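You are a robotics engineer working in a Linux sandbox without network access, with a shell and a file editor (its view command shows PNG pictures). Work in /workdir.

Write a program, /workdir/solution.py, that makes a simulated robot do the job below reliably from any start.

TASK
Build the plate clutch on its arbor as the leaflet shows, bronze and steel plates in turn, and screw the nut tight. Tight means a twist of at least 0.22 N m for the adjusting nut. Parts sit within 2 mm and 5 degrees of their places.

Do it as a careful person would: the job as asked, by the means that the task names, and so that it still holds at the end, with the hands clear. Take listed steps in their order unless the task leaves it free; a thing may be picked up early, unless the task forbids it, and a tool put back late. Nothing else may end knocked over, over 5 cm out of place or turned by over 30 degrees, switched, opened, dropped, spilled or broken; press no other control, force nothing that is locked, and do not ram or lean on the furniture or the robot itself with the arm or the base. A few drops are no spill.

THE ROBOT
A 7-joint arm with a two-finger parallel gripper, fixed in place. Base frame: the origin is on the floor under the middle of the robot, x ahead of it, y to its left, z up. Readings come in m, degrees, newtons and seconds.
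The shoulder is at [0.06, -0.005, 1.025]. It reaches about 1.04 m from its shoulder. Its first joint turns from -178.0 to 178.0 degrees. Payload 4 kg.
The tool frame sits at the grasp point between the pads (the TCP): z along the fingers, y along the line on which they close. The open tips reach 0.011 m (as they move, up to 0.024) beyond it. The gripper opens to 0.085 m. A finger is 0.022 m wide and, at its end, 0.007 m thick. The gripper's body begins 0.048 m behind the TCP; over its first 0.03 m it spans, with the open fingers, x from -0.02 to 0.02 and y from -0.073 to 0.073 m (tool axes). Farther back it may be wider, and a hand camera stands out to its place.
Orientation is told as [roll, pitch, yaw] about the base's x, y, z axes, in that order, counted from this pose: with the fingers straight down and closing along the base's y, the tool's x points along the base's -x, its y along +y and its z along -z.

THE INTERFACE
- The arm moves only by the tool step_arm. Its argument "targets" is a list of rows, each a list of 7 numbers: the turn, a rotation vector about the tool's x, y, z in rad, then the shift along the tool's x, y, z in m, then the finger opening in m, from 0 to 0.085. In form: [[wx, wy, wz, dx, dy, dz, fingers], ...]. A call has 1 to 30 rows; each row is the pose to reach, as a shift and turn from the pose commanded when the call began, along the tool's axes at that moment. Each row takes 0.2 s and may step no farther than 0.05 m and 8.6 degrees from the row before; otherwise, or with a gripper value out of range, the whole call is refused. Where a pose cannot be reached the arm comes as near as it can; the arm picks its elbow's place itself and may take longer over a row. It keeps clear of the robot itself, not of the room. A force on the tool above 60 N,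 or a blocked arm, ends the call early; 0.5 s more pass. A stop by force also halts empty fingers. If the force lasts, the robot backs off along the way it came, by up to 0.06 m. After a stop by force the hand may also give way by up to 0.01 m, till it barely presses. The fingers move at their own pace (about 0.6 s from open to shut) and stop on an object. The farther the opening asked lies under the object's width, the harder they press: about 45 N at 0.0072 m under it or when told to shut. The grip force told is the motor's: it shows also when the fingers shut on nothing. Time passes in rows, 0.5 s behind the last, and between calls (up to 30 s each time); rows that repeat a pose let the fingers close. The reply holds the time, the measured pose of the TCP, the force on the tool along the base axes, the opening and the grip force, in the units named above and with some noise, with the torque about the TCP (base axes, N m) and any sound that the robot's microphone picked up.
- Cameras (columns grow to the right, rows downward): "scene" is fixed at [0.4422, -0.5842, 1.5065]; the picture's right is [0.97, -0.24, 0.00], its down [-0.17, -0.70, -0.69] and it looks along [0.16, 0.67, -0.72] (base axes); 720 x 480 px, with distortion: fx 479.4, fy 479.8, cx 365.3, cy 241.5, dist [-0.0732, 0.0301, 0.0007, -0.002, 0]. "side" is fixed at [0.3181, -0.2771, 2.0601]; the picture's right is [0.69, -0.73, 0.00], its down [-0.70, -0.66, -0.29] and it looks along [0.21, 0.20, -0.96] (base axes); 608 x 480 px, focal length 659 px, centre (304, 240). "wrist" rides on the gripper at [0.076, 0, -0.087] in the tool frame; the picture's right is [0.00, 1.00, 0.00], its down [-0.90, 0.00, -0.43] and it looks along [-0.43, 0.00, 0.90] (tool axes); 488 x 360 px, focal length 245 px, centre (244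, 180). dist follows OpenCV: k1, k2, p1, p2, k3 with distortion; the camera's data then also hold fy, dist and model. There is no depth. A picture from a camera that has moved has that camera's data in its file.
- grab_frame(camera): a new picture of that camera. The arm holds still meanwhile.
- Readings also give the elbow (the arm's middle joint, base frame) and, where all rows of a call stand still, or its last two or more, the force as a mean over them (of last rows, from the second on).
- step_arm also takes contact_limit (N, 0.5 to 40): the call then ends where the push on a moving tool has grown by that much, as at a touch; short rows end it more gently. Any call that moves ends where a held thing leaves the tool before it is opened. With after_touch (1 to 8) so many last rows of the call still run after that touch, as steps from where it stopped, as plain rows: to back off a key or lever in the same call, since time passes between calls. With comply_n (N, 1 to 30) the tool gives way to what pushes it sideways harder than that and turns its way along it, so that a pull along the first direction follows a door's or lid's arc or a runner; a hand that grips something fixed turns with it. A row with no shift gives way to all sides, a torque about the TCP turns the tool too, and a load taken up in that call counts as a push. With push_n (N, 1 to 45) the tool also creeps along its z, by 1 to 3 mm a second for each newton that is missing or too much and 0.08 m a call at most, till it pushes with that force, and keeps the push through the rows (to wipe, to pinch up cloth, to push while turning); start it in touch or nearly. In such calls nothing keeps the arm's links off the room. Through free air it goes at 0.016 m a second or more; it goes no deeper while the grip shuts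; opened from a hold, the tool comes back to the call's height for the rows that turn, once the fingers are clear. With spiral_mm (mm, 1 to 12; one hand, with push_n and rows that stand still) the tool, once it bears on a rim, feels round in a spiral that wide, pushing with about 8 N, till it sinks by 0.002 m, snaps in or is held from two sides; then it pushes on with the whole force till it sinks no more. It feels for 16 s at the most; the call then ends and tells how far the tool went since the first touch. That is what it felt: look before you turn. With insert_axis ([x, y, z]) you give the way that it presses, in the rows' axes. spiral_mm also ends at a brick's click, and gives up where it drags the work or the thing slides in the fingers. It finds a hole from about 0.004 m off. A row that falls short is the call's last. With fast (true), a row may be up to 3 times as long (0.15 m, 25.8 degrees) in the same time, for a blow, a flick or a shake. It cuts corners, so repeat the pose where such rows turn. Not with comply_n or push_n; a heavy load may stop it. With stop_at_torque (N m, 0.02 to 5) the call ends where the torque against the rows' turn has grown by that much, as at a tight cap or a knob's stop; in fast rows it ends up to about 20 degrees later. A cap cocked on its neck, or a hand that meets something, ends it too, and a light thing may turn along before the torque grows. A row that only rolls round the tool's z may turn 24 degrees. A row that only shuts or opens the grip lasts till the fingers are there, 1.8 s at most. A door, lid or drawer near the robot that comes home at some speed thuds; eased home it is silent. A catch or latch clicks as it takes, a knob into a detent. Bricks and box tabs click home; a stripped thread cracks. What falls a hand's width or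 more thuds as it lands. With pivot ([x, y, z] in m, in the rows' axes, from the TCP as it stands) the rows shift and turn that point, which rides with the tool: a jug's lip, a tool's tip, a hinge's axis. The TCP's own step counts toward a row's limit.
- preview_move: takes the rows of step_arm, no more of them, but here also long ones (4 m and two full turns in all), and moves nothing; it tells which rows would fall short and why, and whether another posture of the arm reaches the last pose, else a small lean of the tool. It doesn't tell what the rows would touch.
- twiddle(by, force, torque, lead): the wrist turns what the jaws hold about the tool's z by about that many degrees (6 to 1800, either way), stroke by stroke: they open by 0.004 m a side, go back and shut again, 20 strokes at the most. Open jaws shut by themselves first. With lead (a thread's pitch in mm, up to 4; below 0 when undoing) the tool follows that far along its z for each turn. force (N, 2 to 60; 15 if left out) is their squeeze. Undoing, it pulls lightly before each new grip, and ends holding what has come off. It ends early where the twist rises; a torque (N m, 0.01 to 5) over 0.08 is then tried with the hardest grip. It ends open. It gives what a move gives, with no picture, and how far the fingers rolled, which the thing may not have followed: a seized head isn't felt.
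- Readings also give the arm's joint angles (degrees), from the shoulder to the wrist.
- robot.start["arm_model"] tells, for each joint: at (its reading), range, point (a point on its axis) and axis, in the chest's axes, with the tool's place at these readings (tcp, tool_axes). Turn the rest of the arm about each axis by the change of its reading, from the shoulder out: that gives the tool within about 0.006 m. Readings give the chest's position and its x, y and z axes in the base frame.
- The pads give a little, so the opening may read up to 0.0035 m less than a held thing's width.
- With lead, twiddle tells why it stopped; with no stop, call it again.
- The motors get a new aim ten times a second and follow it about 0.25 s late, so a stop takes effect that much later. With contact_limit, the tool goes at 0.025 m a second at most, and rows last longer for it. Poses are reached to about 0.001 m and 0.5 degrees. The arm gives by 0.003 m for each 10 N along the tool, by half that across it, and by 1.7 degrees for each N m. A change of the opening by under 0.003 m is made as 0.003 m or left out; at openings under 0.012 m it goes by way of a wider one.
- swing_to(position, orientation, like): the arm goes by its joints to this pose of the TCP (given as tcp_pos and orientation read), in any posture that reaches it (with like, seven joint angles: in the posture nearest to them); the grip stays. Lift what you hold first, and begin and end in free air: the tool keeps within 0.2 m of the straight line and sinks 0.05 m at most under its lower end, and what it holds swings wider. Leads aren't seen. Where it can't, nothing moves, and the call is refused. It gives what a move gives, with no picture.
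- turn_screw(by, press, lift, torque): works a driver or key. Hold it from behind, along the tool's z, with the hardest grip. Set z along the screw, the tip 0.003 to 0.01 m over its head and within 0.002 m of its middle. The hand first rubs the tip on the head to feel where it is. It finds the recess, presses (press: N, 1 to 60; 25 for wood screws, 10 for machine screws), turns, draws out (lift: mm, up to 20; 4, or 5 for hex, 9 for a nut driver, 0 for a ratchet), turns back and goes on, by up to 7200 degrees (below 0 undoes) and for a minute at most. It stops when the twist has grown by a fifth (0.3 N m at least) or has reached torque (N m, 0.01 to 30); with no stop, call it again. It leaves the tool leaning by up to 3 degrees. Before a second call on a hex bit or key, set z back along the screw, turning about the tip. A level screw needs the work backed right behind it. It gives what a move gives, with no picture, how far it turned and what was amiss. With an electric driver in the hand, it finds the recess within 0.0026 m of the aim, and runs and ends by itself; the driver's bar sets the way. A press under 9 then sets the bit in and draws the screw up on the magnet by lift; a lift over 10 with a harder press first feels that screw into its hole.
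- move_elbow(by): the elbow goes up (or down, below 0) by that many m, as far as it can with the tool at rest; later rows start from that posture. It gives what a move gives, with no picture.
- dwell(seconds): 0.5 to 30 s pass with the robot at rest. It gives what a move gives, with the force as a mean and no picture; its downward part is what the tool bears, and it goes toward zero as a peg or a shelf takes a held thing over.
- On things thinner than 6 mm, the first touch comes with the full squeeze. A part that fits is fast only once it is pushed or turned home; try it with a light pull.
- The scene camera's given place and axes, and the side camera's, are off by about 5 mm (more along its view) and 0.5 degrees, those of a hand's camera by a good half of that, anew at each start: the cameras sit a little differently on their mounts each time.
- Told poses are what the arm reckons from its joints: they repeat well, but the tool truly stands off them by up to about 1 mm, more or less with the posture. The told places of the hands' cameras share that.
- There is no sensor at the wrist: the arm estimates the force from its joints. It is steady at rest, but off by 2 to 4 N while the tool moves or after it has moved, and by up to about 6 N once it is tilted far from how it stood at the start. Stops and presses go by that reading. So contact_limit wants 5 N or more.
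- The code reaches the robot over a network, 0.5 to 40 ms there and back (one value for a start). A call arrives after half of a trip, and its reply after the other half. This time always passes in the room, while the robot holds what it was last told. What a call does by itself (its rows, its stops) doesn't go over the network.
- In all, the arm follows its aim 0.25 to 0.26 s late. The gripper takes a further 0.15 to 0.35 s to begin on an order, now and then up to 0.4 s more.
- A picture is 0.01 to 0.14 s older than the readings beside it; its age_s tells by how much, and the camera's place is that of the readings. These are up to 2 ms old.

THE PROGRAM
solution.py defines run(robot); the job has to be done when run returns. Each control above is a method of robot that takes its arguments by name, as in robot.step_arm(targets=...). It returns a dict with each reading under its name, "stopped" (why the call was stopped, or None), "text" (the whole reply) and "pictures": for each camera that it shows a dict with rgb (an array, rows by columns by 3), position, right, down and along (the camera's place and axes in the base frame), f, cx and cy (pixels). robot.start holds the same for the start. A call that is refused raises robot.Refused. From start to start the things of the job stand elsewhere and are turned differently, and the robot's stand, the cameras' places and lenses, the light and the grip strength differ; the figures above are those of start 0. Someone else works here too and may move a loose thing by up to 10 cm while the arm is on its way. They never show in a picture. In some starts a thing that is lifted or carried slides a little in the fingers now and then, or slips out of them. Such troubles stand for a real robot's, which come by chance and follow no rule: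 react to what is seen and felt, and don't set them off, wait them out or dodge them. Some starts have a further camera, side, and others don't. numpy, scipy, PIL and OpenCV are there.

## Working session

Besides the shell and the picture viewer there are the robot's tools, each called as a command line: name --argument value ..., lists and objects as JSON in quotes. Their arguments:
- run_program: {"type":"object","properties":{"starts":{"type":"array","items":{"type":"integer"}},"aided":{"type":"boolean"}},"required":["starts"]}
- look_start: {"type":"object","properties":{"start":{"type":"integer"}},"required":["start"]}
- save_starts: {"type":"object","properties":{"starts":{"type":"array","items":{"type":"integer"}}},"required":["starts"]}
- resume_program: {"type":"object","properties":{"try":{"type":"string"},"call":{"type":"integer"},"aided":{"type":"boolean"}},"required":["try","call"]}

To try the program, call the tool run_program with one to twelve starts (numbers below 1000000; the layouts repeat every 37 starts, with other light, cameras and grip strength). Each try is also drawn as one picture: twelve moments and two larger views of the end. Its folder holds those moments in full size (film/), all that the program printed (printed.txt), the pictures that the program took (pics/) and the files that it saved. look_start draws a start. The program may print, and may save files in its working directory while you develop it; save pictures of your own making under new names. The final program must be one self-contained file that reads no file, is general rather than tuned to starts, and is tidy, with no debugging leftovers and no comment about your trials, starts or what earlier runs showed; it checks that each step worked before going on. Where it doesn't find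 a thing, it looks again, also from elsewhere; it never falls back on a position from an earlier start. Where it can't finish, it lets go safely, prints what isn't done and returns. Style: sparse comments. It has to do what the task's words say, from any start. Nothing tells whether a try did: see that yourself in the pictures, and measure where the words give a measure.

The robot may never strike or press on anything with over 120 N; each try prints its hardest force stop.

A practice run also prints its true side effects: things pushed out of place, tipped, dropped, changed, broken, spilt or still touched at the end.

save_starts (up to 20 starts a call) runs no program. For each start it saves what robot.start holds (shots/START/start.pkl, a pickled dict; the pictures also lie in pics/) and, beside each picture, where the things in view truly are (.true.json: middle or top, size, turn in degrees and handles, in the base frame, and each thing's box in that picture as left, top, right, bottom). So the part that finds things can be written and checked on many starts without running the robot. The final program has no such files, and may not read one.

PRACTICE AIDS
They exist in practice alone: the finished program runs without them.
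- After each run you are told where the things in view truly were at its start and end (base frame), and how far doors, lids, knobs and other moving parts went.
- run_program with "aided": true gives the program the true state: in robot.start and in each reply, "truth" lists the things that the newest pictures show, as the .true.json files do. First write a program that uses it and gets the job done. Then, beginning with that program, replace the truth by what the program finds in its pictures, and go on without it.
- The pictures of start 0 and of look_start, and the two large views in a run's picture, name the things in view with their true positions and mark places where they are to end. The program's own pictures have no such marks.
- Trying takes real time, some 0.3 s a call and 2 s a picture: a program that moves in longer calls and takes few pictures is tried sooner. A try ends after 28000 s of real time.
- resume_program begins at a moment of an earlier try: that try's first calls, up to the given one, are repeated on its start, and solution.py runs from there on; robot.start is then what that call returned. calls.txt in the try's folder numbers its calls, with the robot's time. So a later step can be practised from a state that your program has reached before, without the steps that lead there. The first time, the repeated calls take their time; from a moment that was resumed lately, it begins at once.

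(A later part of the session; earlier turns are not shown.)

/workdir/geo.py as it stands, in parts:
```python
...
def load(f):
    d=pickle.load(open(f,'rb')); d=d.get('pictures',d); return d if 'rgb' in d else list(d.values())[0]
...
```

View /workdir/v/a.png

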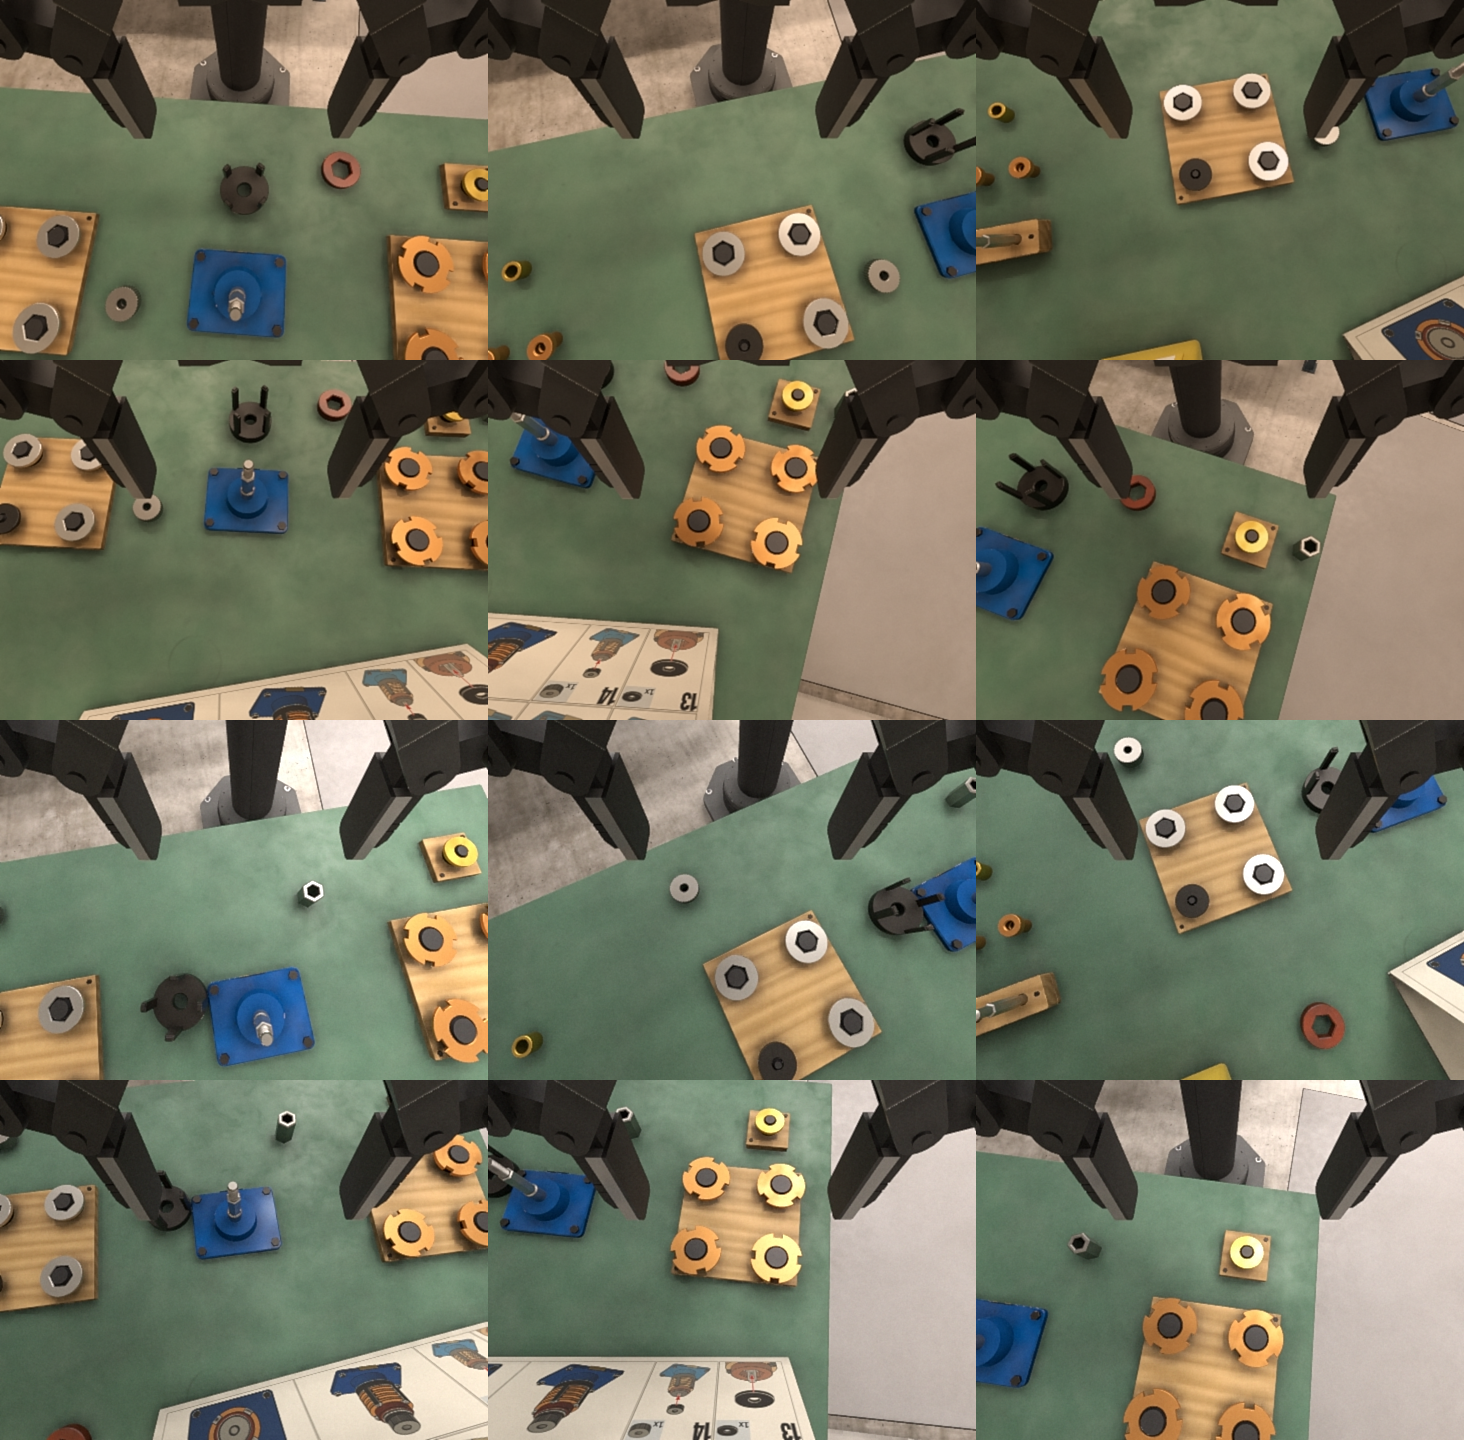

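```bash
cd /workdir; ls; cat mk.sh; wc -l src/*; cat src/a_head.py src/b_shape.py
```

```text
cal.pkl
cal0.py
dev.py
geo.py
lib0.py
m1.py
m2.py
m3.py
mk.sh
pics
runs
shots
show.py
solution.py
src
start0
t1.py
t2.py
t3.py
t4.py
t5.py
t6.py
t7.py
tail_survey.py
v
#!/bin/bash
cd /workdir; cat src/[a-y]_*.py $1 > solution.py
   68 src/a_head.py
  140 src/b_shape.py
  130 src/c_view.py
  132 src/d_find.py
  122 src/f_arm.py
   64 src/g_job.py
  656 total
"""Builds the plate clutch on its arbor and screws the adjusting nut tight."""
from dataclasses import dataclass, field

import cv2
import numpy as np
from scipy import ndimage
from scipy.spatial.transform import Rotation

MM = 0.001
UP = np.array([0.0, 0.0, 1.0])
HAND_DOWN = np.diag([1.0, -1.0, -1.0])


def unit(v):
    return v / np.maximum(np.linalg.norm(v, axis=-1, keepdims=True), 1e-12)


def turn(axis, degrees):
    return Rotation.from_euler(axis, degrees, degrees=True).as_matrix()


def spin(vector):
    return Rotation.from_rotvec(vector).as_matrix()


def rotation_vector(R):
    return Rotation.from_matrix(R).as_rotvec()


def wrap(angle, period):
    return (angle + period / 2) % period - period / 2


@dataclass
class Pose:
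    p: np.ndarray
    R: np.ndarray = field(default_factory=lambda: np.eye(3))

    def __matmul__(self, other):
        return Pose(self(other.p), self.R @ other.R)

    def __call__(self, points):
        return np.asarray(points) @ self.R.T + self.p

    def inverse(self):
        return Pose(-self.R.T @ self.p, self.R.T)

    def shifted(self, by):
        return Pose(self.p + by, self.R)

    def raised(self, by):
        return self.shifted(by * UP)

    def nudged(self, x):
        return self @ Pose(np.asarray(x[:3]), spin(x[3:6]))

    @property
    def yaw(self):
        return np.degrees(np.arctan2(self.R[1, 0] - self.R[0, 1], self.R[0, 0] + self.R[1, 1]))

    @property
    def tilt(self):
        return np.degrees(np.arccos(min(1.0, abs(self.R[2, 2]))))


def level(x, y, z, yaw=0.0):
    return Pose(np.array([x, y, z], float), turn("z", yaw))


# ---------------------------------------------------------------- shapes (given in mm)

def polygon(corners, radius, start=0.0):
    a = np.radians(start + np.arange(corners) * 360 / corners)
    return radius * np.c_[np.cos(a), np.sin(a)]


def circle(radius):
    return polygon(int(np.clip(radius * 3, 24, 72)), radius)


def hexagon(across_flats, start=0.0):
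    return polygon(6, across_flats / np.sqrt(3), start)


def rounded_box(half_x, half_y, radius):
    arcs = polygon(16, radius)
    signs = [(1, 1), (-1, 1), (-1, -1), (1, -1)]
    return np.vstack([arcs[np.arange(4 * k, 4 * k + 5) % 16] + np.multiply(s, (half_x - radius, half_y - radius))
                      for k, s in enumerate(signs)])


def on_diagonals(outline):
    return [outline @ turn("z", 45 + 90 * k)[:2, :2].T for k in range(4)]


def notched_disc(radius, width, depth):
    edge = np.arcsin(width / 2 / radius)
    a = np.linspace(edge, np.pi / 2 - edge, 14)
    notch = [(radius - depth, -width / 2), (radius - depth, width / 2)]
    return np.vstack(on_diagonals(np.vstack([notch, radius * np.c_[np.cos(a), np.sin(a)]])))


class Shape:
    """Points on the edges of upright prisms, with the two faces that meet at each."""

    def __init__(self):
        self.rows = np.zeros((0, 14))
        self.groups = 0

    def add(self, points, tangent, face_a, face_b, outline_only=False):
        columns = [np.broadcast_to(v, points.shape) for v in (points * MM, tangent, face_a, face_b)]
        tags = np.broadcast_to([outline_only, self.groups], (len(points), 2))
        self.rows = np.vstack([self.rows, np.hstack(columns + [tags])])

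    def rim(self, outline, z, cap=UP, hole=False, outline_only=False):
        for a, b in zip(outline, np.roll(outline, -1, axis=0)):
            count = max(1, round(np.linalg.norm(b - a) / 1.8))
            share = (np.arange(count)[:, None] + 0.5) / count
            tangent = unit(np.r_[b - a, 0])
            wall = np.cross(tangent, UP) * (-1 if hole else 1)
            self.add(np.c_[a + share * (b - a), np.full(count, z)], tangent, cap, wall, outline_only)
        self.groups += 1
        return self

    def walls(self, outline, low, high):
        heights = np.arange(low + 1.5, high - 1, 1.8)
        faces = unit(np.cross(np.c_[np.roll(outline, -1, axis=0) - outline, np.zeros(len(outline))], UP))
        for corner, a, b in zip(outline, np.roll(faces, 1, axis=0), faces):
            self.add(np.c_[np.tile(corner, (len(heights), 1)), heights], UP, a, b, a @ b > 0.8)
        self.groups += 1
        return self

    def ring(self, outline, bore, height, foot=None):
        self.rim(outline, height).rim(bore, height, hole=True)
        return self if foot is None else self.rim(outline, foot, -UP).walls(outline, foot, height)

    def block(self, outline, low, high):
        return self.rim(outline, high, outline_only=True).rim(outline, low, -UP, outline_only=True)

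    def seen_from(self, eye):
        sight = unit(eye - self.rows[:, :3])
        a, b = ((sight * self.rows[:, k:k + 3]).sum(1) for k in (6, 9))
        return self.rows[np.where(self.rows[:, 12] > 0, a * b < 0, np.maximum(a, b) > 0.15)]


def arbor_shape():
    shape = Shape().block(rounded_box(41.2, 51.5, 5.5), 4, 7.6)
    for corner in [(34, 44), (-34, 44), (-34, -44), (34, -44)]:
        shape.block(hexagon(9.2, 30) + corner, 7.6, 12)
    shape.rim(circle(24), 22).rim(circle(26.8), 7.6, -UP)
    return shape.rim(polygon(40, 4), 90.7).walls(polygon(72, 4.9), 72, 89)


def drum_shape():
    shape = Shape().ring(circle(28.9), circle(9.1), 12, 0)
    for prong in on_diagonals(np.array([(24.1, -4.4), (28.7, -4.4), (28.7, 4.4), (24.1, 4.4)])):
        shape.walls(prong, 14, 41)
    return shape


@dataclass(eq=False)
class Kind:
    name: str
    shape: Shape
    colour: str
    width: float        # across the fingers
    bore: float
    face: float         # height of the ring-shaped top face
    height: float
    period: float       # degrees of symmetry; 0 when round
    grip_step: float    # degrees between the ways in which it may be gripped
    grip_height: float  # height at which the pads take it


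def kind(name, shape, colour, sizes, period, grip_step, grip_height):
    return Kind(name, shape, colour, *np.multiply(sizes, MM), period, grip_step, grip_height * MM)


ARBOR = arbor_shape()
WASHER = kind("washer", Shape().ring(circle(18.9), circle(8.7), 4), "brass", (38, 17, 4, 4), 0, 10, 2)
DRUM = kind("drum", drum_shape(), "dark", (58, 17, 12, 45), 90, 90, 6)
HUB = kind("hub", Shape().ring(hexagon(21.6), hexagon(13.6), 31, 1), "metal", (22, 14, 31, 32), 60, 60, 18)
BRONZE = kind("bronze plate", Shape().ring(notched_disc(29, 10.8, 5.7), circle(14), 4), "brass",
              (58, 28, 4, 4), 90, 90, 2)
STEEL = kind("steel plate", Shape().ring(circle(22.8), hexagon(23.5), 4), "metal", (46, 24, 4, 4), 60, 30, 2)
PRESSURE = kind("pressure plate", Shape().ring(circle(22.4), hexagon(24.2), 11, 0), "red", (46, 24, 11, 11), 60, 30, 6)
COLLAR = kind("thrust collar", Shape().ring(circle(18.9), circle(5.9), 4, 0), "dark", (38, 11, 4, 4), 0, 10, 2)
NUT = kind("adjusting nut", Shape().ring(circle(16.7), circle(5.5), 15, 4), "metal", (34, 11, 15, 15), 0, 10, 8)


# ---------------------------------------------------------------- the hand (tool frame)

def tip_reach(opening):
    return MM * np.interp(opening / MM, [0, 22, 34, 46, 58, 66.5, 85], [24.6, 24.5, 23.4, 22, 19.7, 17.4, 11.1])


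def slab(half_x, profile):
    return MM * np.array([(x, y, z) for x in (-half_x, half_x) for y, z in profile])


def hand_solids(opening):
    """Corners of convex pieces that cover the fingers, their links and the palm."""
    y, z = opening / 2 / MM, tip_reach(opening) / MM
    pad = slab(11.5, [(y - 0.5, z), (y + 7.5, z), (y + 10, z - 40), (y - 0.5, z - 40)])
    links = slab(20, [(y + 3, z - 36), (y + 13, z - 33), (y + 28, z - 54), (62, -90), (20, -95), (8, -72)])
    palm = slab(20, [(-40, -48), (40, -48), (40, -95), (-40, -95)])
    return [pad, pad * (1, -1, 1), links, links * (1, -1, 1), palm]
```

```bash
cd /workdir; cat src/c_view.py src/d_find.py
```

```text
# ---------------------------------------------------------------- pictures and edge fitting

def lookup(image, uv):
    flat = uv.reshape(-1, uv.shape[-2], 2).astype(np.float32)
    values = cv2.remap(image, flat, None, cv2.INTER_LINEAR)
    return values.reshape(uv.shape[:-1] + image.shape[2:])


def gradients(image):
    smooth = cv2.GaussianBlur(image, (0, 0), 0.6)
    return (cv2.Scharr(smooth, -1, 1, 0) / 32, cv2.Scharr(smooth, -1, 0, 1) / 32,
            1.5 + 0.025 * smooth.mean(2))


def edge_field(gx, gy, floor):
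    """Edge direction as a doubled angle, of length 1 on a clear edge and 0 on a plain surface."""
    xx, yy, xy = (gx * gx).sum(2), (gy * gy).sum(2), (gx * gy).sum(2)
    return np.dstack([xx - yy, 2 * xy]) / (xx + yy + 6 * floor ** 2)[..., None]


def doubled(normal):
    return np.stack([normal[..., 0] ** 2 - normal[..., 1] ** 2, 2 * normal[..., 0] * normal[..., 1]], -1)


def colour_masks(rgb):
    smooth = cv2.GaussianBlur(rgb, (0, 0), 0.8) + 3
    red, blue = np.log(smooth[..., 0] / smooth[..., 1]), np.log(smooth[..., 2] / smooth[..., 1])
    light = smooth.mean(2)
    green = (red < -0.1) & (blue < -0.07) & (light > 20)
    table_light = np.median(light[green]) if green.sum() > 500 else 90
    grey = (abs(red - 0.04) < 0.12) & (abs(blue + 0.09) < 0.14)
    masks = dict(green=green, blue=(blue > 0.12) & (red < 0), red=(red > 0.15) & (red + blue > 0),
                 brass=(blue < -0.18) & (red > -0.06) & (red + blue < -0.1) & (light > 0.8 * table_light),
                 metal=grey & (light > 0.7 * table_light), dark=grey & (light < 1.2 * table_light))
    return {name: mask.astype(np.float32) for name, mask in masks.items()}


class View:
    """A wrist picture. `mount` is the correction to the camera's told place, shared by all views."""

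    def __init__(self, picture, mount, hand):
        axes = np.array([picture["right"], picture["down"], picture["along"]]).T
        self.told = Pose(np.array(picture["position"], float), Rotation.from_matrix(axes).as_matrix())
        self.mount = mount
        self.focal = picture["f"]
        self.centre = np.array([picture["cx"], picture["cy"]]) - 0.5
        self.rgb = picture["rgb"].astype(np.float32)
        self.clear = np.zeros(self.rgb.shape[:2], np.float32)
        self.clear[3:-3, 3:-3] = 1
        for solid in hand:
            self.hide(solid)
        self.gx, self.gy, self.floor = gradients(self.rgb)
        self.edges = edge_field(self.gx, self.gy, self.floor) * self.clear[..., None]
        self.colours = colour_masks(self.rgb)

    @property
    def camera(self):
        return self.told.nudged(self.mount)

    def project(self, points, camera=None):
        local = (camera or self.camera).inverse()(points)
        return local[..., :2] / np.maximum(local[..., 2:], 0.01) * self.focal + self.centre

    def on_plane(self, uv, z):
        camera = self.camera
        rays = np.c_[(np.atleast_2d(uv) - self.centre) / self.focal, np.ones(np.size(uv) // 2)] @ camera.R.T
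        return camera.p + rays * (z - camera.p[2]) / np.minimum(rays[:, 2:], -0.3)

    def hide(self, corners):
        outline = cv2.convexHull(np.round(self.project(corners)).astype(np.int32))
        cv2.fillConvexPoly(self.clear, outline, 0)

    def trace(self, shape, pose):
        """The shape's visible edge points, their places in the picture and their normals there."""
        rows = shape.seen_from(pose.inverse()(self.camera.p))
        uv = self.project(pose(rows[:, :3]))
        along = unit(self.project(pose(rows[:, :3] + 1e-4 * rows[:, 3:6])) - uv)
        return rows, uv, along[:, ::-1] * (1, -1)

    def offsets(self, uv, normal, reach):
        """Distance along each normal to the nearest clear edge, and a weight for it."""
        steps = np.arange(-reach - 1, reach + 1.01, 0.5)
        line = uv[:, None] + steps[:, None] * normal[:, None]
        gx, gy = lookup(self.gx, line), lookup(self.gy, line)
        nx, ny = normal.T[:, :, None, None]
        across = np.linalg.norm(gx * nx + gy * ny, axis=2)
        along = np.linalg.norm(gx * ny - gy * nx, axis=2)
        left, middle, right = across[:, :-2], across[:, 1:-1], across[:, 2:]
        quality = (across ** 2 / (across ** 2 + 4 * along ** 2 + 6 * lookup(self.floor, line) ** 2 + 1e-6))[:, 1:-1]
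        merit = np.sqrt(middle) * quality * (middle >= left) * (middle > right) * np.exp(-(steps[1:-1] / reach) ** 2)
        best = np.arange(len(uv)), merit.argmax(1)
        bend = np.minimum(left[best] - 2 * middle[best] + right[best], -1e-6)
        distance = steps[1:-1][best[1]] + np.clip(0.25 * (left[best] - right[best]) / bend, -0.25, 0.25)
        return distance, quality[best] * (merit[best] > 0) * (lookup(self.clear, uv) > 0.9)

    def support(self, shape, pose):
        """How well the picture bears out the shape there, and the share of its edges in sight."""
        _, uv, normal = self.trace(shape, pose)
        distance, weight = self.offsets(uv, normal, 1.5)
        shown = lookup(self.clear, uv) > 0.9
        return (weight * np.exp(-distance ** 2 / 1.5)).sum() / max(shown.sum(), 20), shown.mean()


def refine(views, shape, pose, slack, mount_slack=None, reaches=(3, 2.5, 2, 1.5, 1.5), axes=None):
    """Fits a pose, and with mount_slack the camera's mount too, to the edges in the views.

    slack holds the likely shifts and turns, along the given axes or else the shape's own.
    """
    mount = views[0].mount
    frame = Pose(pose.p, pose.R if axes is None else axes)
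    inner = frame.inverse() @ pose
    sigma = np.r_[slack, np.zeros(6) if mount_slack is None else mount_slack]
    free = np.flatnonzero(sigma)
    x = np.r_[np.zeros(6), mount]
    for reach in reaches:
        system, wanted = [np.diag(1 / sigma[free])], [-x[free] / sigma[free]]
        for view in views:
            rows, uv, normal = view.trace(shape, frame.nudged(x) @ inner)
            distance, weight = view.offsets(uv, normal, reach)
            weight = np.sqrt(weight / (1 + (2.5 * distance / reach) ** 2)) / 0.8
            points = inner(rows[:, :3])
            moved = [view.project(frame.nudged(y)(points), view.told.nudged(y[6:])) - uv
                     for y in x + 1e-5 * np.eye(12)[free]]
            system.append(((np.array(moved) * normal).sum(2) / 1e-5 * weight).T)
            wanted.append(distance * weight)
        x[free] += np.linalg.lstsq(np.vstack(system), np.concatenate(wanted), rcond=None)[0]
        mount[:] = x[6:]
    return frame.nudged(x) @ inner


# ---------------------------------------------------------------- finding parts

@dataclass(eq=False)
class Sighting:
    kind: Kind
    pose: Pose
    score: float


def best_shift(view, shape, poses, span):
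    """The pose, slid sideways in the picture by up to span pixels, whose edges fit best."""
    steps = np.arange(-span, span + 0.5)
    shifts = np.stack(np.meshgrid(steps, steps), -1).reshape(-1, 1, 2)
    found = []
    for pose in poses:
        _, uv, normal = view.trace(shape, pose)
        scores = (lookup(view.edges, uv + shifts) * doubled(normal)).sum(2).mean(1)
        found.append((scores.max(), pose, shifts[scores.argmax(), 0]))
    _, pose, shift = max(found, key=lambda f: f[0])
    middle = pose(shape.rows[:, :3].mean(0))
    return pose.shifted(view.on_plane(view.project(middle) + shift, middle[2])[0] - middle)


def judge(view, part, pose):
    """From 0 to 1: how well edges and colour show this kind of part at the pose."""
    support, shown = view.support(part.shape, pose)
    face = np.c_[polygon(24, (part.width + part.bore) / 4), np.full(24, part.face)]
    uv = view.project(pose(face))
    clear = lookup(view.clear, uv)
    colour = (lookup(view.colours[part.colour], uv) * clear).sum() / max(clear.sum(), 6)
    return support * min(1.0, colour / 0.7) * min(1.0, shown / 0.6)


def settle(view, part, guess, span=3, yaws=None):
    """Fits a part that lies flat near the guess."""
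    if yaws is None:
        yaws = np.arange(0, part.period or 1, 5)
    pose = best_shift(view, part.shape, [level(*guess.p, guess.yaw + yaw) for yaw in yaws], span)
    pose = refine([view], part.shape, pose, [2 * MM, 2 * MM, 0, 0, 0, 0.1 * bool(part.period)], reaches=(2, 1.5, 1.5))
    return Sighting(part, pose, judge(view, part, pose))


def face_kernels(part, scale):
    """Filters that answer to the rims and to the colour of a part's top face, seen from straight above."""
    rows = part.shape.rows[part.shape.rows[:, 13] < 2]
    half = int(part.width * 0.6 * scale) + 2
    rims = np.zeros((2 * half + 1, 2 * half + 1, 2), np.float32)
    weight = 1 / np.bincount(rows[:, 13].astype(int))[rows[:, 13].astype(int)] / 2
    yaws = np.arange(0, 360, 15)
    for yaw in yaws:
        R = turn("z", yaw)[:2, :2]
        column, row = (np.round(rows[:, :2] @ R.T * scale).astype(int) + half).T
        np.add.at(rims, (row, column), -doubled(rows[:, 3:5] @ R.T) * weight[:, None] / len(yaws))
    radius = np.hypot(*np.mgrid[-half:half + 1, -half:half + 1]) / scale
    face = ((radius > part.bore / 2 + MM) & (radius < part.width / 2 - MM)).astype(np.float32)
    return rims, face / face.sum()


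def sweep(view, wanted, centre, radius, keep=5):
    """Searches a view, within radius of centre, for (kind, underside height) pairs."""
    eye, plane = view.camera.p, np.mean([z for _, z in wanted]) + 8 * MM
    height, width = view.clear.shape
    footprint = view.on_plane(np.array([(0, 30), (width, 30), (0, height), (width, height)]), plane)[:, :2]
    low = np.maximum.reduce([footprint.min(0), centre[:2] - radius - 0.05, eye[:2] - 0.4])
    high = np.minimum.reduce([footprint.max(0), centre[:2] + radius + 0.05, eye[:2] + 0.4])
    if (high - low).min() < 0.05:
        return []
    x, y = np.meshgrid(np.arange(low[0], high[0], MM), np.arange(low[1], high[1], MM))
    grid = np.dstack([x, y, np.full_like(x, plane)])
    uv = view.project(grid)
    clear = lookup(view.clear, uv)
    edges = edge_field(*gradients(lookup(view.rgb, uv))) * (clear[..., None] > 0.9)
    found = []
    for part, z in wanted:
        zoom = (eye[2] - plane) / (eye[2] - z - part.face)
        rims, face = face_kernels(part, zoom / MM)
        score = sum(cv2.filter2D(edges[..., k].copy(), -1, rims[..., k].copy()) for k in (0, 1))
        score *= cv2.filter2D(lookup(view.colours[part.colour], uv) * clear, -1, face)
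        peaks = np.argwhere((score == cv2.dilate(score, np.ones((13, 13)))) & (score > 0.1))
        for row, column in sorted(peaks, key=lambda peak: -score[tuple(peak)])[:keep]:
            spot = eye[:2] + (grid[row, column, :2] - eye[:2]) / zoom
            if np.linalg.norm(spot - centre[:2]) < radius:
                found.append(settle(view, part, level(*spot, z), 2))
    return found


def spot_arbor(view, table):
    """The blue patch that looks most like the arbor's foot, with its score."""
    blue = cv2.morphologyEx(view.colours["blue"] * view.clear, cv2.MORPH_CLOSE, np.ones((5, 5)))
    outlines, _ = cv2.findContours(blue.astype(np.uint8), cv2.RETR_EXTERNAL, cv2.CHAIN_APPROX_NONE)
    found = [(0.0, None)]
    for outline in outlines:
        patch = view.on_plane(outline[:, 0], table + 7 * MM)[:, :2] / MM
        middle, size, angle = cv2.minAreaRect(patch.astype(np.float32))
        if not (55 < min(size) < 110 and 75 < max(size) < 135):
            continue
        yaws = wrap(angle, 90) + np.add.outer([0, 90], [-6, -3, 0, 3, 6]).ravel()
        pose = best_shift(view, ARBOR, [level(*np.multiply(middle, MM), table, wrap(y, 180)) for y in yaws], 12)
        pose = refine([view], ARBOR, pose, [5 * MM, 5 * MM, 5 * MM, 0, 0, 0.05])
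        support, shown = view.support(ARBOR, pose)
        found.append((support * shown, pose))
    return max(found, key=lambda f: f[0])


def calibrate(views, guess):
    """Finds the camera's mount and the arbor from views that are turned about the arbor."""
    fits = [refine([view], ARBOR, best_shift(view, ARBOR, [guess], 24), [5 * MM, 5 * MM, 3 * MM, 0, 0, 0.02])
            for view in views]
    system = np.vstack([np.c_[-view.told.R, np.eye(3)[:, :2]] for view in views])
    wanted = np.concatenate([fit.p - (0, 0, guess.p[2]) for fit in fits])
    solution = np.linalg.lstsq(system, wanted, rcond=None)[0]
    views[0].mount[:3] += solution[:3]
    return refine(views, ARBOR, Pose(np.r_[solution[3:], guess.p[2]], guess.R), [2 * MM, 2 * MM, 1e-5, 0, 0, 0.02],
                  [4 * MM] * 3 + [0.008] * 3, reaches=(4, 3, 3, 2, 2, 1.5, 1.5, 1.5))


def agree(views, sightings):
    """Scores each sighting by all the views that show its place, and keeps the best on each spot."""
    kept = []
    for seen in sorted(sightings, key=lambda s: -s.score):
        if seen.score < 0.4 or any(overlap(seen, other) for other in kept):
            continue
        showing = [view for view in views if view.support(seen.kind.shape, seen.pose)[1] > 0.85]
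        scores = sorted(settle(view, seen.kind, seen.pose, 3, [0]).score for view in showing)
        kept.append(Sighting(seen.kind, seen.pose, np.mean(scores[-2:] + [seen.score])))
    return sorted((seen for seen in kept if seen.score > 0.45), key=lambda s: -s.score)


def overlap(a, b):
    return np.linalg.norm((a.pose.p - b.pose.p)[:2]) < 0.4 * (a.kind.width + b.kind.width)
```

```bash
cd /workdir; cat src/f_arm.py src/g_job.py; cat tail_survey.py; cat dev.py; cat t7.py
```

```text
# ---------------------------------------------------------------- the arm

SHOULDER = np.array([0.06, -0.005, 1.025])
WRIST_BEHIND_TCP = 0.3095
WRIST_REACH = 0.722
CAMERA_ON_HAND = np.array([0.076, 0.0, -0.087])
WIDE_OPEN = 0.085


class Trouble(Exception):
    pass


def hand_axes(heading, lean=0.0):
    """At heading 0 the camera is on the far side; a lean above 0 points the fingers toward the camera's side."""
    return turn("z", heading) @ HAND_DOWN @ turn("y", lean)


def heading_of(R):
    return Pose(np.zeros(3), R @ HAND_DOWN).yaw


def bearing(point):
    return np.degrees(np.arctan2(point[1] - SHOULDER[1], point[0] - SHOULDER[0]))


def stretch(tool):
    return np.linalg.norm(tool.p - WRIST_BEHIND_TCP * tool.R[:, 2] - SHOULDER)


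class Arm:
    def __init__(self, robot):
        self.robot = robot
        self.mount = np.zeros(6)
        self.fingers = WIDE_OPEN
        self.take(robot.start)

    def take(self, reply):
        """Adopts a reply after which the commanded pose is the measured one."""
        self.reply = reply
        self.goal = self.tool
        return reply

    @property
    def tool(self):
        R = turn("xyz", self.reply["orientation"]) @ np.diag([-1.0, 1.0, -1.0])
        return Pose(np.array(self.reply["tcp_pos"], float), R)

    @property
    def force(self):
        return np.array(self.reply["ft_force"], float)

    def path_to(self, target, step):
        """Even steps from the commanded pose that turn the wrist the way its joint allows."""
        roll = self.reply["joint angles"][-1]
        first, last = roll + wrap(heading_of(self.goal.R) - roll, 360), heading_of(target.R)
        if abs(wrap(last - first, 360)) < 20:
            last = first + wrap(last - first, 360)
        leaning = turn("z", -first) @ self.goal.R
        bend = rotation_vector(leaning.T @ turn("z", -last) @ target.R)
        angle = abs(last - first) + np.degrees(np.linalg.norm(bend))
        count = int(max(np.linalg.norm(target.p - self.goal.p) / step, angle / 8)) + 1
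        return [Pose(self.goal.p + s * (target.p - self.goal.p),
                     turn("z", first + s * (last - first)) @ leaning @ spin(s * bend))
                for s in np.arange(1, count + 1) / count]

    def follow(self, poses, pressing=False, **options):
        """Runs through the poses. Returns why it ended early, or None."""
        while poses:
            count = next((k for k, pose in enumerate(poses[:30])
                          if np.linalg.norm(rotation_vector(self.goal.R.T @ pose.R)) > 2.6), 30)
            now, poses = poses[:count], poses[count:]
            steps = [self.goal.inverse() @ pose for pose in now]
            rows = [[*map(float, rotation_vector(s.R)), *map(float, s.p), float(self.fingers)] for s in steps]
            self.reply = self.robot.step_arm(targets=rows, **options)
            self.goal = now[-1]
            if self.reply["stopped"]:
                return self.take(self.reply)["stopped"]
            miss = self.goal.inverse() @ self.tool
            if not pressing and (np.linalg.norm(miss.p) > 5 * MM or np.linalg.norm(rotation_vector(miss.R)) > 0.04):
                self.take(self.reply)
                return "the arm fell short"
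        return None

    def move(self, target, fingers=None, step=0.04, **options):
        if fingers is not None:
            self.fingers = min(fingers, WIDE_OPEN)
        return self.follow(self.path_to(target, step), **options)

    def grip(self, fingers):
        return self.move(self.goal, fingers)

    def align(self, target, tolerance=0.4 * MM, tries=3):
        """Moves there and trims away what the joints leave over."""
        stop = self.move(target, step=0.02)
        for _ in range(tries):
            error, twist = target.p - self.tool.p, rotation_vector(target.R @ self.tool.R.T)
            if stop or (np.abs(error).max() < tolerance and np.linalg.norm(twist) < 0.009):
                break
            stop = self.move(Pose(self.goal.p + 0.7 * error, spin(0.6 * twist) @ self.goal.R))
        return stop

    def feel_down(self, depth, limit=9):
        """Goes straight down till something is felt. Returns why it stopped, or None."""
        return self.move(self.goal.raised(-depth), step=4 * MM, contact_limit=limit)

    def look(self):
        picture = self.robot.grab_frame(camera="wrist")["pictures"]["wrist"]
        return View(picture, self.mount, [self.tool(solid) for solid in hand_solids(self.reply["opening"])])

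    def look_at(self, point, height=0.3):
        """A picture of the point from that far above it, with the hand leaning as its reach requires."""
        for lean in range(12, 60, 3):
            R = hand_axes(0.7 * bearing(point), lean)
            sight = R @ turn("y", -16) @ UP
            tool = Pose(point + sight * height / sight[2] - R @ CAMERA_ON_HAND, R)
            if stretch(tool) < WRIST_REACH - 0.01:
                break
        self.move(tool, WIDE_OPEN)
        return self.look()


# ---------------------------------------------------------------- the job

USUAL_TABLE = 0.74
PEG_SEAT = 19 * MM
STUD_TOP = 90 * MM
ON_PEGS = (WASHER, BRONZE, STEEL, COLLAR)
STACK = [(WASHER, 22), (DRUM, 26), (HUB, 38), (BRONZE, 38), (STEEL, 42), (BRONZE, 46), (STEEL, 50), (BRONZE, 54),
         (STEEL, 58), (BRONZE, 62), (PRESSURE, 66), (COLLAR, 77)]


class Job:
    def __init__(self, robot):
        self.robot = robot
        self.arm = Arm(robot)

    def unfold(self):
        home = Pose(np.array([0.54, 0.0, 1.05]), hand_axes(0))
        try:
            self.arm.take(self.robot.swing_to(position=home.p.tolist(), orientation=[0, 0, 180],
                                              like=[0, 30, 0, 80, 0, 70, 0]))
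        except self.robot.Refused:
            self.arm.move(self.arm.goal.raised(max(0.0, home.p[2] - self.arm.goal.p[2])))
        self.arm.move(home, WIDE_OPEN)

    def find_arbor(self):
        for x, y in [(0.63, 0.03), (0.63, 0.25), (0.63, -0.2), (0.5, 0.0), (0.75, 0.0)]:
            score, guess = spot_arbor(self.arm.look_at(np.array([x, y, USUAL_TABLE]), 0.38), USUAL_TABLE)
            if score > 0.35 and self.measure_arbor(guess):
                return
        raise Trouble("the arbor was not found")

    def measure_arbor(self, guess):
        """Calibrates the camera on the arbor and feels for the height of its stud."""
        arm = self.arm
        score, guess = spot_arbor(arm.look_at(guess.p, 0.28), guess.p[2])
        if score < 0.35:
            return False
        views = []
        for height, heading in [(0.18, 0), (0.125, 90), (0.125, -90), (0.12, 0)]:
            arm.move(Pose(guess.raised(height).p, hand_axes(heading)))
            views.append(arm.look())
        arbor = calibrate(views, guess)
        arm.move(Pose(arbor.raised(0.135).p, hand_axes(0)))
        arm.grip(0.0)
        if not arm.feel_down(0.035, 7):
            raise Trouble("the arbor's stud was not felt")
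        table = arm.tool.p[2] - tip_reach(0.0) - STUD_TOP
        arm.move(arm.goal.raised(0.05))
        self.arbor = calibrate(views, level(*arbor.p[:2], table, arbor.yaw))
        self.table = table
        if min(view.support(ARBOR, self.arbor)[0] for view in views) > 0.35:
            return True
        arm.mount[:] = 0
        return False

    def survey(self):
        spots = [(-0.08, 0), (-0.08, -0.27), (0.1, -0.27), (0.1, 0), (0.1, 0.25), (-0.08, 0.25)]
        views = [self.arm.look_at(self.arbor.p + (x, y, 0)) for x, y in spots]
        kinds = ON_PEGS + (DRUM, HUB, PRESSURE, NUT)
        wanted = [(part, self.table + PEG_SEAT * (part in ON_PEGS)) for part in kinds]
        self.parts = agree(views, [seen for view in views for seen in sweep(view, wanted, self.arbor.p, 0.47)])
        return views


def run(robot):
    import pickle
    pics=[]; look=Arm.look
    def lk(self):
        r=self.robot.grab_frame(camera='wrist'); p=dict(r['pictures']['wrist'])
        pics.append(dict(pictures={'wrist':p},truth=r.get('truth'),state={k:self.reply[k] for k in('tcp_pos','orientation','opening','clock')}))
        return View(p, self.mount, [self.tool(s) for s in hand_solids(self.reply['opening'])])
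    Arm.look=lk
    j=Job(robot)
    try:
        j.unfold(); j.find_arbor(); j.survey()
        pickle.dump(dict(pics=pics,mount=j.arm.mount,arbor=(j.arbor.p,j.arbor.R),truth0=robot.start.get('truth')),open('survey.pkl','wb'))
        print(len(pics),len(j.parts),round(j.table,4),j.arm.reply['clock'])
    except Exception:
        pickle.dump(dict(pics=pics),open('fail.pkl','wb')); raise
import pickle,glob,sys,os
for f in sorted(glob.glob('/workdir/src/[a-y]_*.py')): exec(compile(open(f).read(),f,'exec'))
def ori(o): return Rotation.from_euler('xyz',o,degrees=True).as_matrix()@np.diag([-1.,1,-1])
def loadv(f,mount):
    d=pickle.load(open(f,'rb')); st=d['state']; tool=Pose(np.array(st['tcp_pos']),ori(st['orientation']))
    hand=[tool(s) for s in hand_solids(st['opening'])] if 'hand_solids' in globals() else []
    v=View(d['pictures']['wrist'],mount,hand); v.tool=tool; v.truth=d.get('truth'); v.state=st
    return v
def overlay(v,items,sc=4,half=70,centre=None,mask=False):
    c=np.round(v.project(items[0][1].p if centre is None else centre)).astype(int)
    M=np.float32([[-sc,0,sc*(c[0]+half)],[0,-sc,sc*(c[1]+half)]])
    rgb=v.rgb[...,::-1].copy()
    if mask: rgb[...,2]+=60*(1-v.clear)
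    im=cv2.warpAffine(np.clip(rgb,0,255).astype(np.uint8),M,(2*half*sc,2*half*sc),flags=cv2.INTER_CUBIC)
    for sh,pose in items:
        _,uv,n=v.trace(sh,pose)
        for q in uv@M[:,:2].T+M[:,2]: cv2.circle(im,(int(round(q[0])),int(round(q[1]))),1,(255,0,255),-1)
    return im
def sheet(ims,cols,out):
    ims=list(ims)
    while len(ims)%cols: ims.append(ims[0]*0)
    cv2.imwrite(out,np.vstack([np.hstack(ims[i:i+cols]) for i in range(0,len(ims),cols)]))
def label(im,t): cv2.putText(im,t,(3,14),0,0.5,(0,255,255),1); return im
def arbor_truth(s):
    import json
    for f in glob.glob(f'/workdir/shots/{s%37}/pics/*.true.json'):
        d=json.load(open(f)); d=d if isinstance(d,list) else d.get('things',list(d.values())[0])
        for t in d:
            if t['name']=='clutch washer': return np.round((np.array(t['centre'][:2])+[0.137,-0.27])/0.005)*0.005
np.set_printoptions(suppress=True,linewidth=200,precision=2)
KN={'washer':WASHER,'drum':DRUM,'hub':HUB,'b':BRONZE,'s':STEEL,'press':PRESSURE,'collar':COLLAR,'nut':NUT}
TN={'clutch washer':WASHER,'clutch drum':DRUM,'clutch hub':HUB,'bronze clutch plate':BRONZE,'steel clutch plate':STEEL,'pressure plate':PRESSURE,'thrust collar':COLLAR,'adjusting nut':NUT}
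NAMES='washer drum hub b0 s1 b2 s3 b4 s5 b6 press collar nut'.split()
def kn(n): return KN.get(n) or KN[n[0]]
def tpose(t): return level(*t['centre'][:2],t['foot_top_z'][0],t['yaw']-90)
def calib(s):
    m=np.zeros(6); V=[loadv(f'/workdir/runs/010_start{s}/cal{i}.pkl',m) for i in range(4)]; P=level(*arbor_truth(s),0.74)
    ms=[.003]*3+[.008]*3
    P=refine(V,ARBOR,P,[.002,.002,.0001,0,0,.01],ms,(8,7,6,5,4,3,3,2,2,1.5,1.5,1.5))
    return m,P
def cals(): return pickle.load(open('/workdir/cal.pkl','rb'))
def mkview(d,mount):
    st=d['state']; tool=Pose(np.array(st['tcp_pos']),ori(st['orientation']))
    v=View(d['pictures']['wrist'],mount,[tool(s) for s in hand_solids(st['opening'])]); v.tool=tool; v.truth=d.get('truth'); v.state=st
    return v
def raw(v): return np.ascontiguousarray(v.rgb[::-1,::-1,::-1]).astype(np.uint8)
def alltruth(pics):
    T={}
    for p in pics:
        for t in p['truth'] or []: T[(t['name'],round(t['centre'][0],2),round(t['centre'][1],2))]=t
    return list(T.values())
exec(open('dev.py').read())
for s in [12,17,8,1,4,10]:
    d=pickle.load(open(f'runs/019_start{s}/survey.pkl','rb')); V=[mkview(p,d['mount']) for p in d['pics']]; A=Pose(*d['arbor']); tb=A.p[2]
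    W=[(k,tb+.019*(k in ON_PEGS)) for k in ON_PEGS+(DRUM,HUB,PRESSURE,NUT)]
    S=[q for v in V[-6:] for q in sweep(v,W,A.p,.47)]; P=agree(V[-6:],S); T=[(TN[t['name']],tpose(t)) for t in alltruth(d['pics']) if t['name'] in TN]
    ok=[q for q in P if any(k is q.kind and np.linalg.norm(p.p-q.pose.p)<.006 for k,p in T)]
    print(s,'min true',round(min(q.score for q in ok),2),'false',[(q.kind.name,round(q.score,2),(q.pose.p-A.p)[:2]) for q in P if q not in ok],'missed',[(k.name,[(round(q.score,2)) for q in S if q.kind is k and np.linalg.norm(p.p-q.pose.p)<.01]) for k,p in T if not any(q.kind is k and np.linalg.norm(p.p-q.pose.p)<.006 for q in P)])
    if s in(1,12): sheet([raw(v) for v in V[-6:]],3,f'v/s{s}.png')
cv2.imwrite('v/a.png',np.vstack([cv2.imread('v/s1.png'),cv2.imread('v/s12.png')]))
```

```bash
cd /workdir; ls shots | head -50; ls shots/1 shots/1/pics; ls runs; python3 - <<'E'
import json
d=json.load(open('/workdir/shots/1/pics/'+sorted(__import__('os').listdir('/workdir/shots/1/pics'))[2]))
print(json.dumps(d)[:3000])
E
```

```text
0
1
10
11
12
13
14
15
16
17
18
19
2
20
21
22
23
24
25
26
27
28
29
3
30
31
32
33
34
35
36
4
5
6
7
8
9
shots/1:
pics
start.pkl

shots/1/pics:
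000_scene.json
000_scene.png
000_scene.true.json
000_side.json
000_side.png
000_side.true.json
000_wrist.json
000_wrist.png
000_wrist.true.json
003_start5
004_start0
005_start0
006_start0
007_start0
008_start0
009_start0
010_start19
010_start2
010_start23
010_start3
010_start5
010_start7
011_start7
012_start7
013_start7
014_start7
015_start7
016_start7
017_start7
018_start7
019_start1
019_start10
019_start12
019_start17
019_start4
019_start8
{"time_s": 0.0, "things": [{"name": "clutch washer", "centre": [0.588, 0.33, 0.761], "size": [0.038, 0.038, 0.004], "yaw": -90.0, "tilt": 0, "foot_top_z": [0.759, 0.763], "box": [208, 372, 233, 394]}, {"name": "clutch drum", "centre": [0.612, 0.059, 0.762], "size": [0.058, 0.058, 0.045], "yaw": -83.0, "tilt": 0, "foot_top_z": [0.74, 0.785], "box": [324, 268, 356, 307]}, {"name": "clutch hub", "centre": [0.58, 0.394, 0.756], "size": [0.022, 0.025, 0.032], "yaw": -139.0, "tilt": 0, "foot_top_z": [0.74, 0.772], "box": [177, 400, 198, 426]}, {"name": "bronze clutch plate", "centre": [0.68, 0.35, 0.761], "size": [0.058, 0.058, 0.004], "yaw": -90.0, "tilt": 0, "foot_top_z": [0.759, 0.763], "box": [160, 340, 198, 371]}, {"name": "steel clutch plate", "centre": [0.68, -0.14, 0.761], "size": [0.046, 0.046, 0.004], "yaw": -73.0, "tilt": 0, "foot_top_z": [0.759, 0.763], "box": [377, 218, 399, 232]}, {"name": "bronze clutch plate", "centre": [0.68, 0.258, 0.761], "size": [0.058, 0.058, 0.004], "yaw": -68.0, "tilt": 0, "foot_top_z": [0.759, 0.763], "box": [209, 312, 244, 339]}, {"name": "steel clutch plate", "centre": [0.68, -0.225, 0.761], "size": [0.046, 0.046, 0.004], "yaw": -39.0, "tilt": 0, "foot_top_z": [0.759, 0.763], "box": [404, 202, 425, 215]}, {"name": "bronze clutch plate", "centre": [0.772, 0.35, 0.761], "size": [0.058, 0.058, 0.004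], "yaw": -46.0, "tilt": 0, "foot_top_z": [0.759, 0.763], "box": [134, 311, 169, 338]}, {"name": "steel clutch plate", "centre": [0.77, -0.14, 0.761], "size": [0.046, 0.046, 0.004], "yaw": -5.0, "tilt": 0, "foot_top_z": [0.759, 0.763], "box": [348, 200, 369, 214]}, {"name": "bronze clutch plate", "centre": [0.772, 0.258, 0.761], "size": [0.058, 0.058, 0.004], "yaw": -24.0, "tilt": 0, "foot_top_z": [0.759, 0.763], "box": [181, 285, 215, 310]}, {"name": "pressure plate", "centre": [0.578, 0.175, 0.745], "size": [0.046, 0.046, 0.011], "yaw": -139.0, "tilt": 0, "foot_top_z": [0.74, 0.751], "box": [289, 327, 317, 351]}, {"name": "thrust collar", "centre": [0.77, -0.225, 0.761], "size": [0.038, 0.038, 0.004], "yaw": -90.0, "tilt": 0, "foot_top_z": [0.759, 0.763], "box": [376, 187, 393, 197]}, {"name": "adjusting nut", "centre": [0.744, -0.062, 0.747], "size": [0.034, 0.034, 0.015], "yaw": 138.0, "tilt": 0, "foot_top_z": [0.74, 0.755], "box": [331, 225, 348, 239]}]}
```

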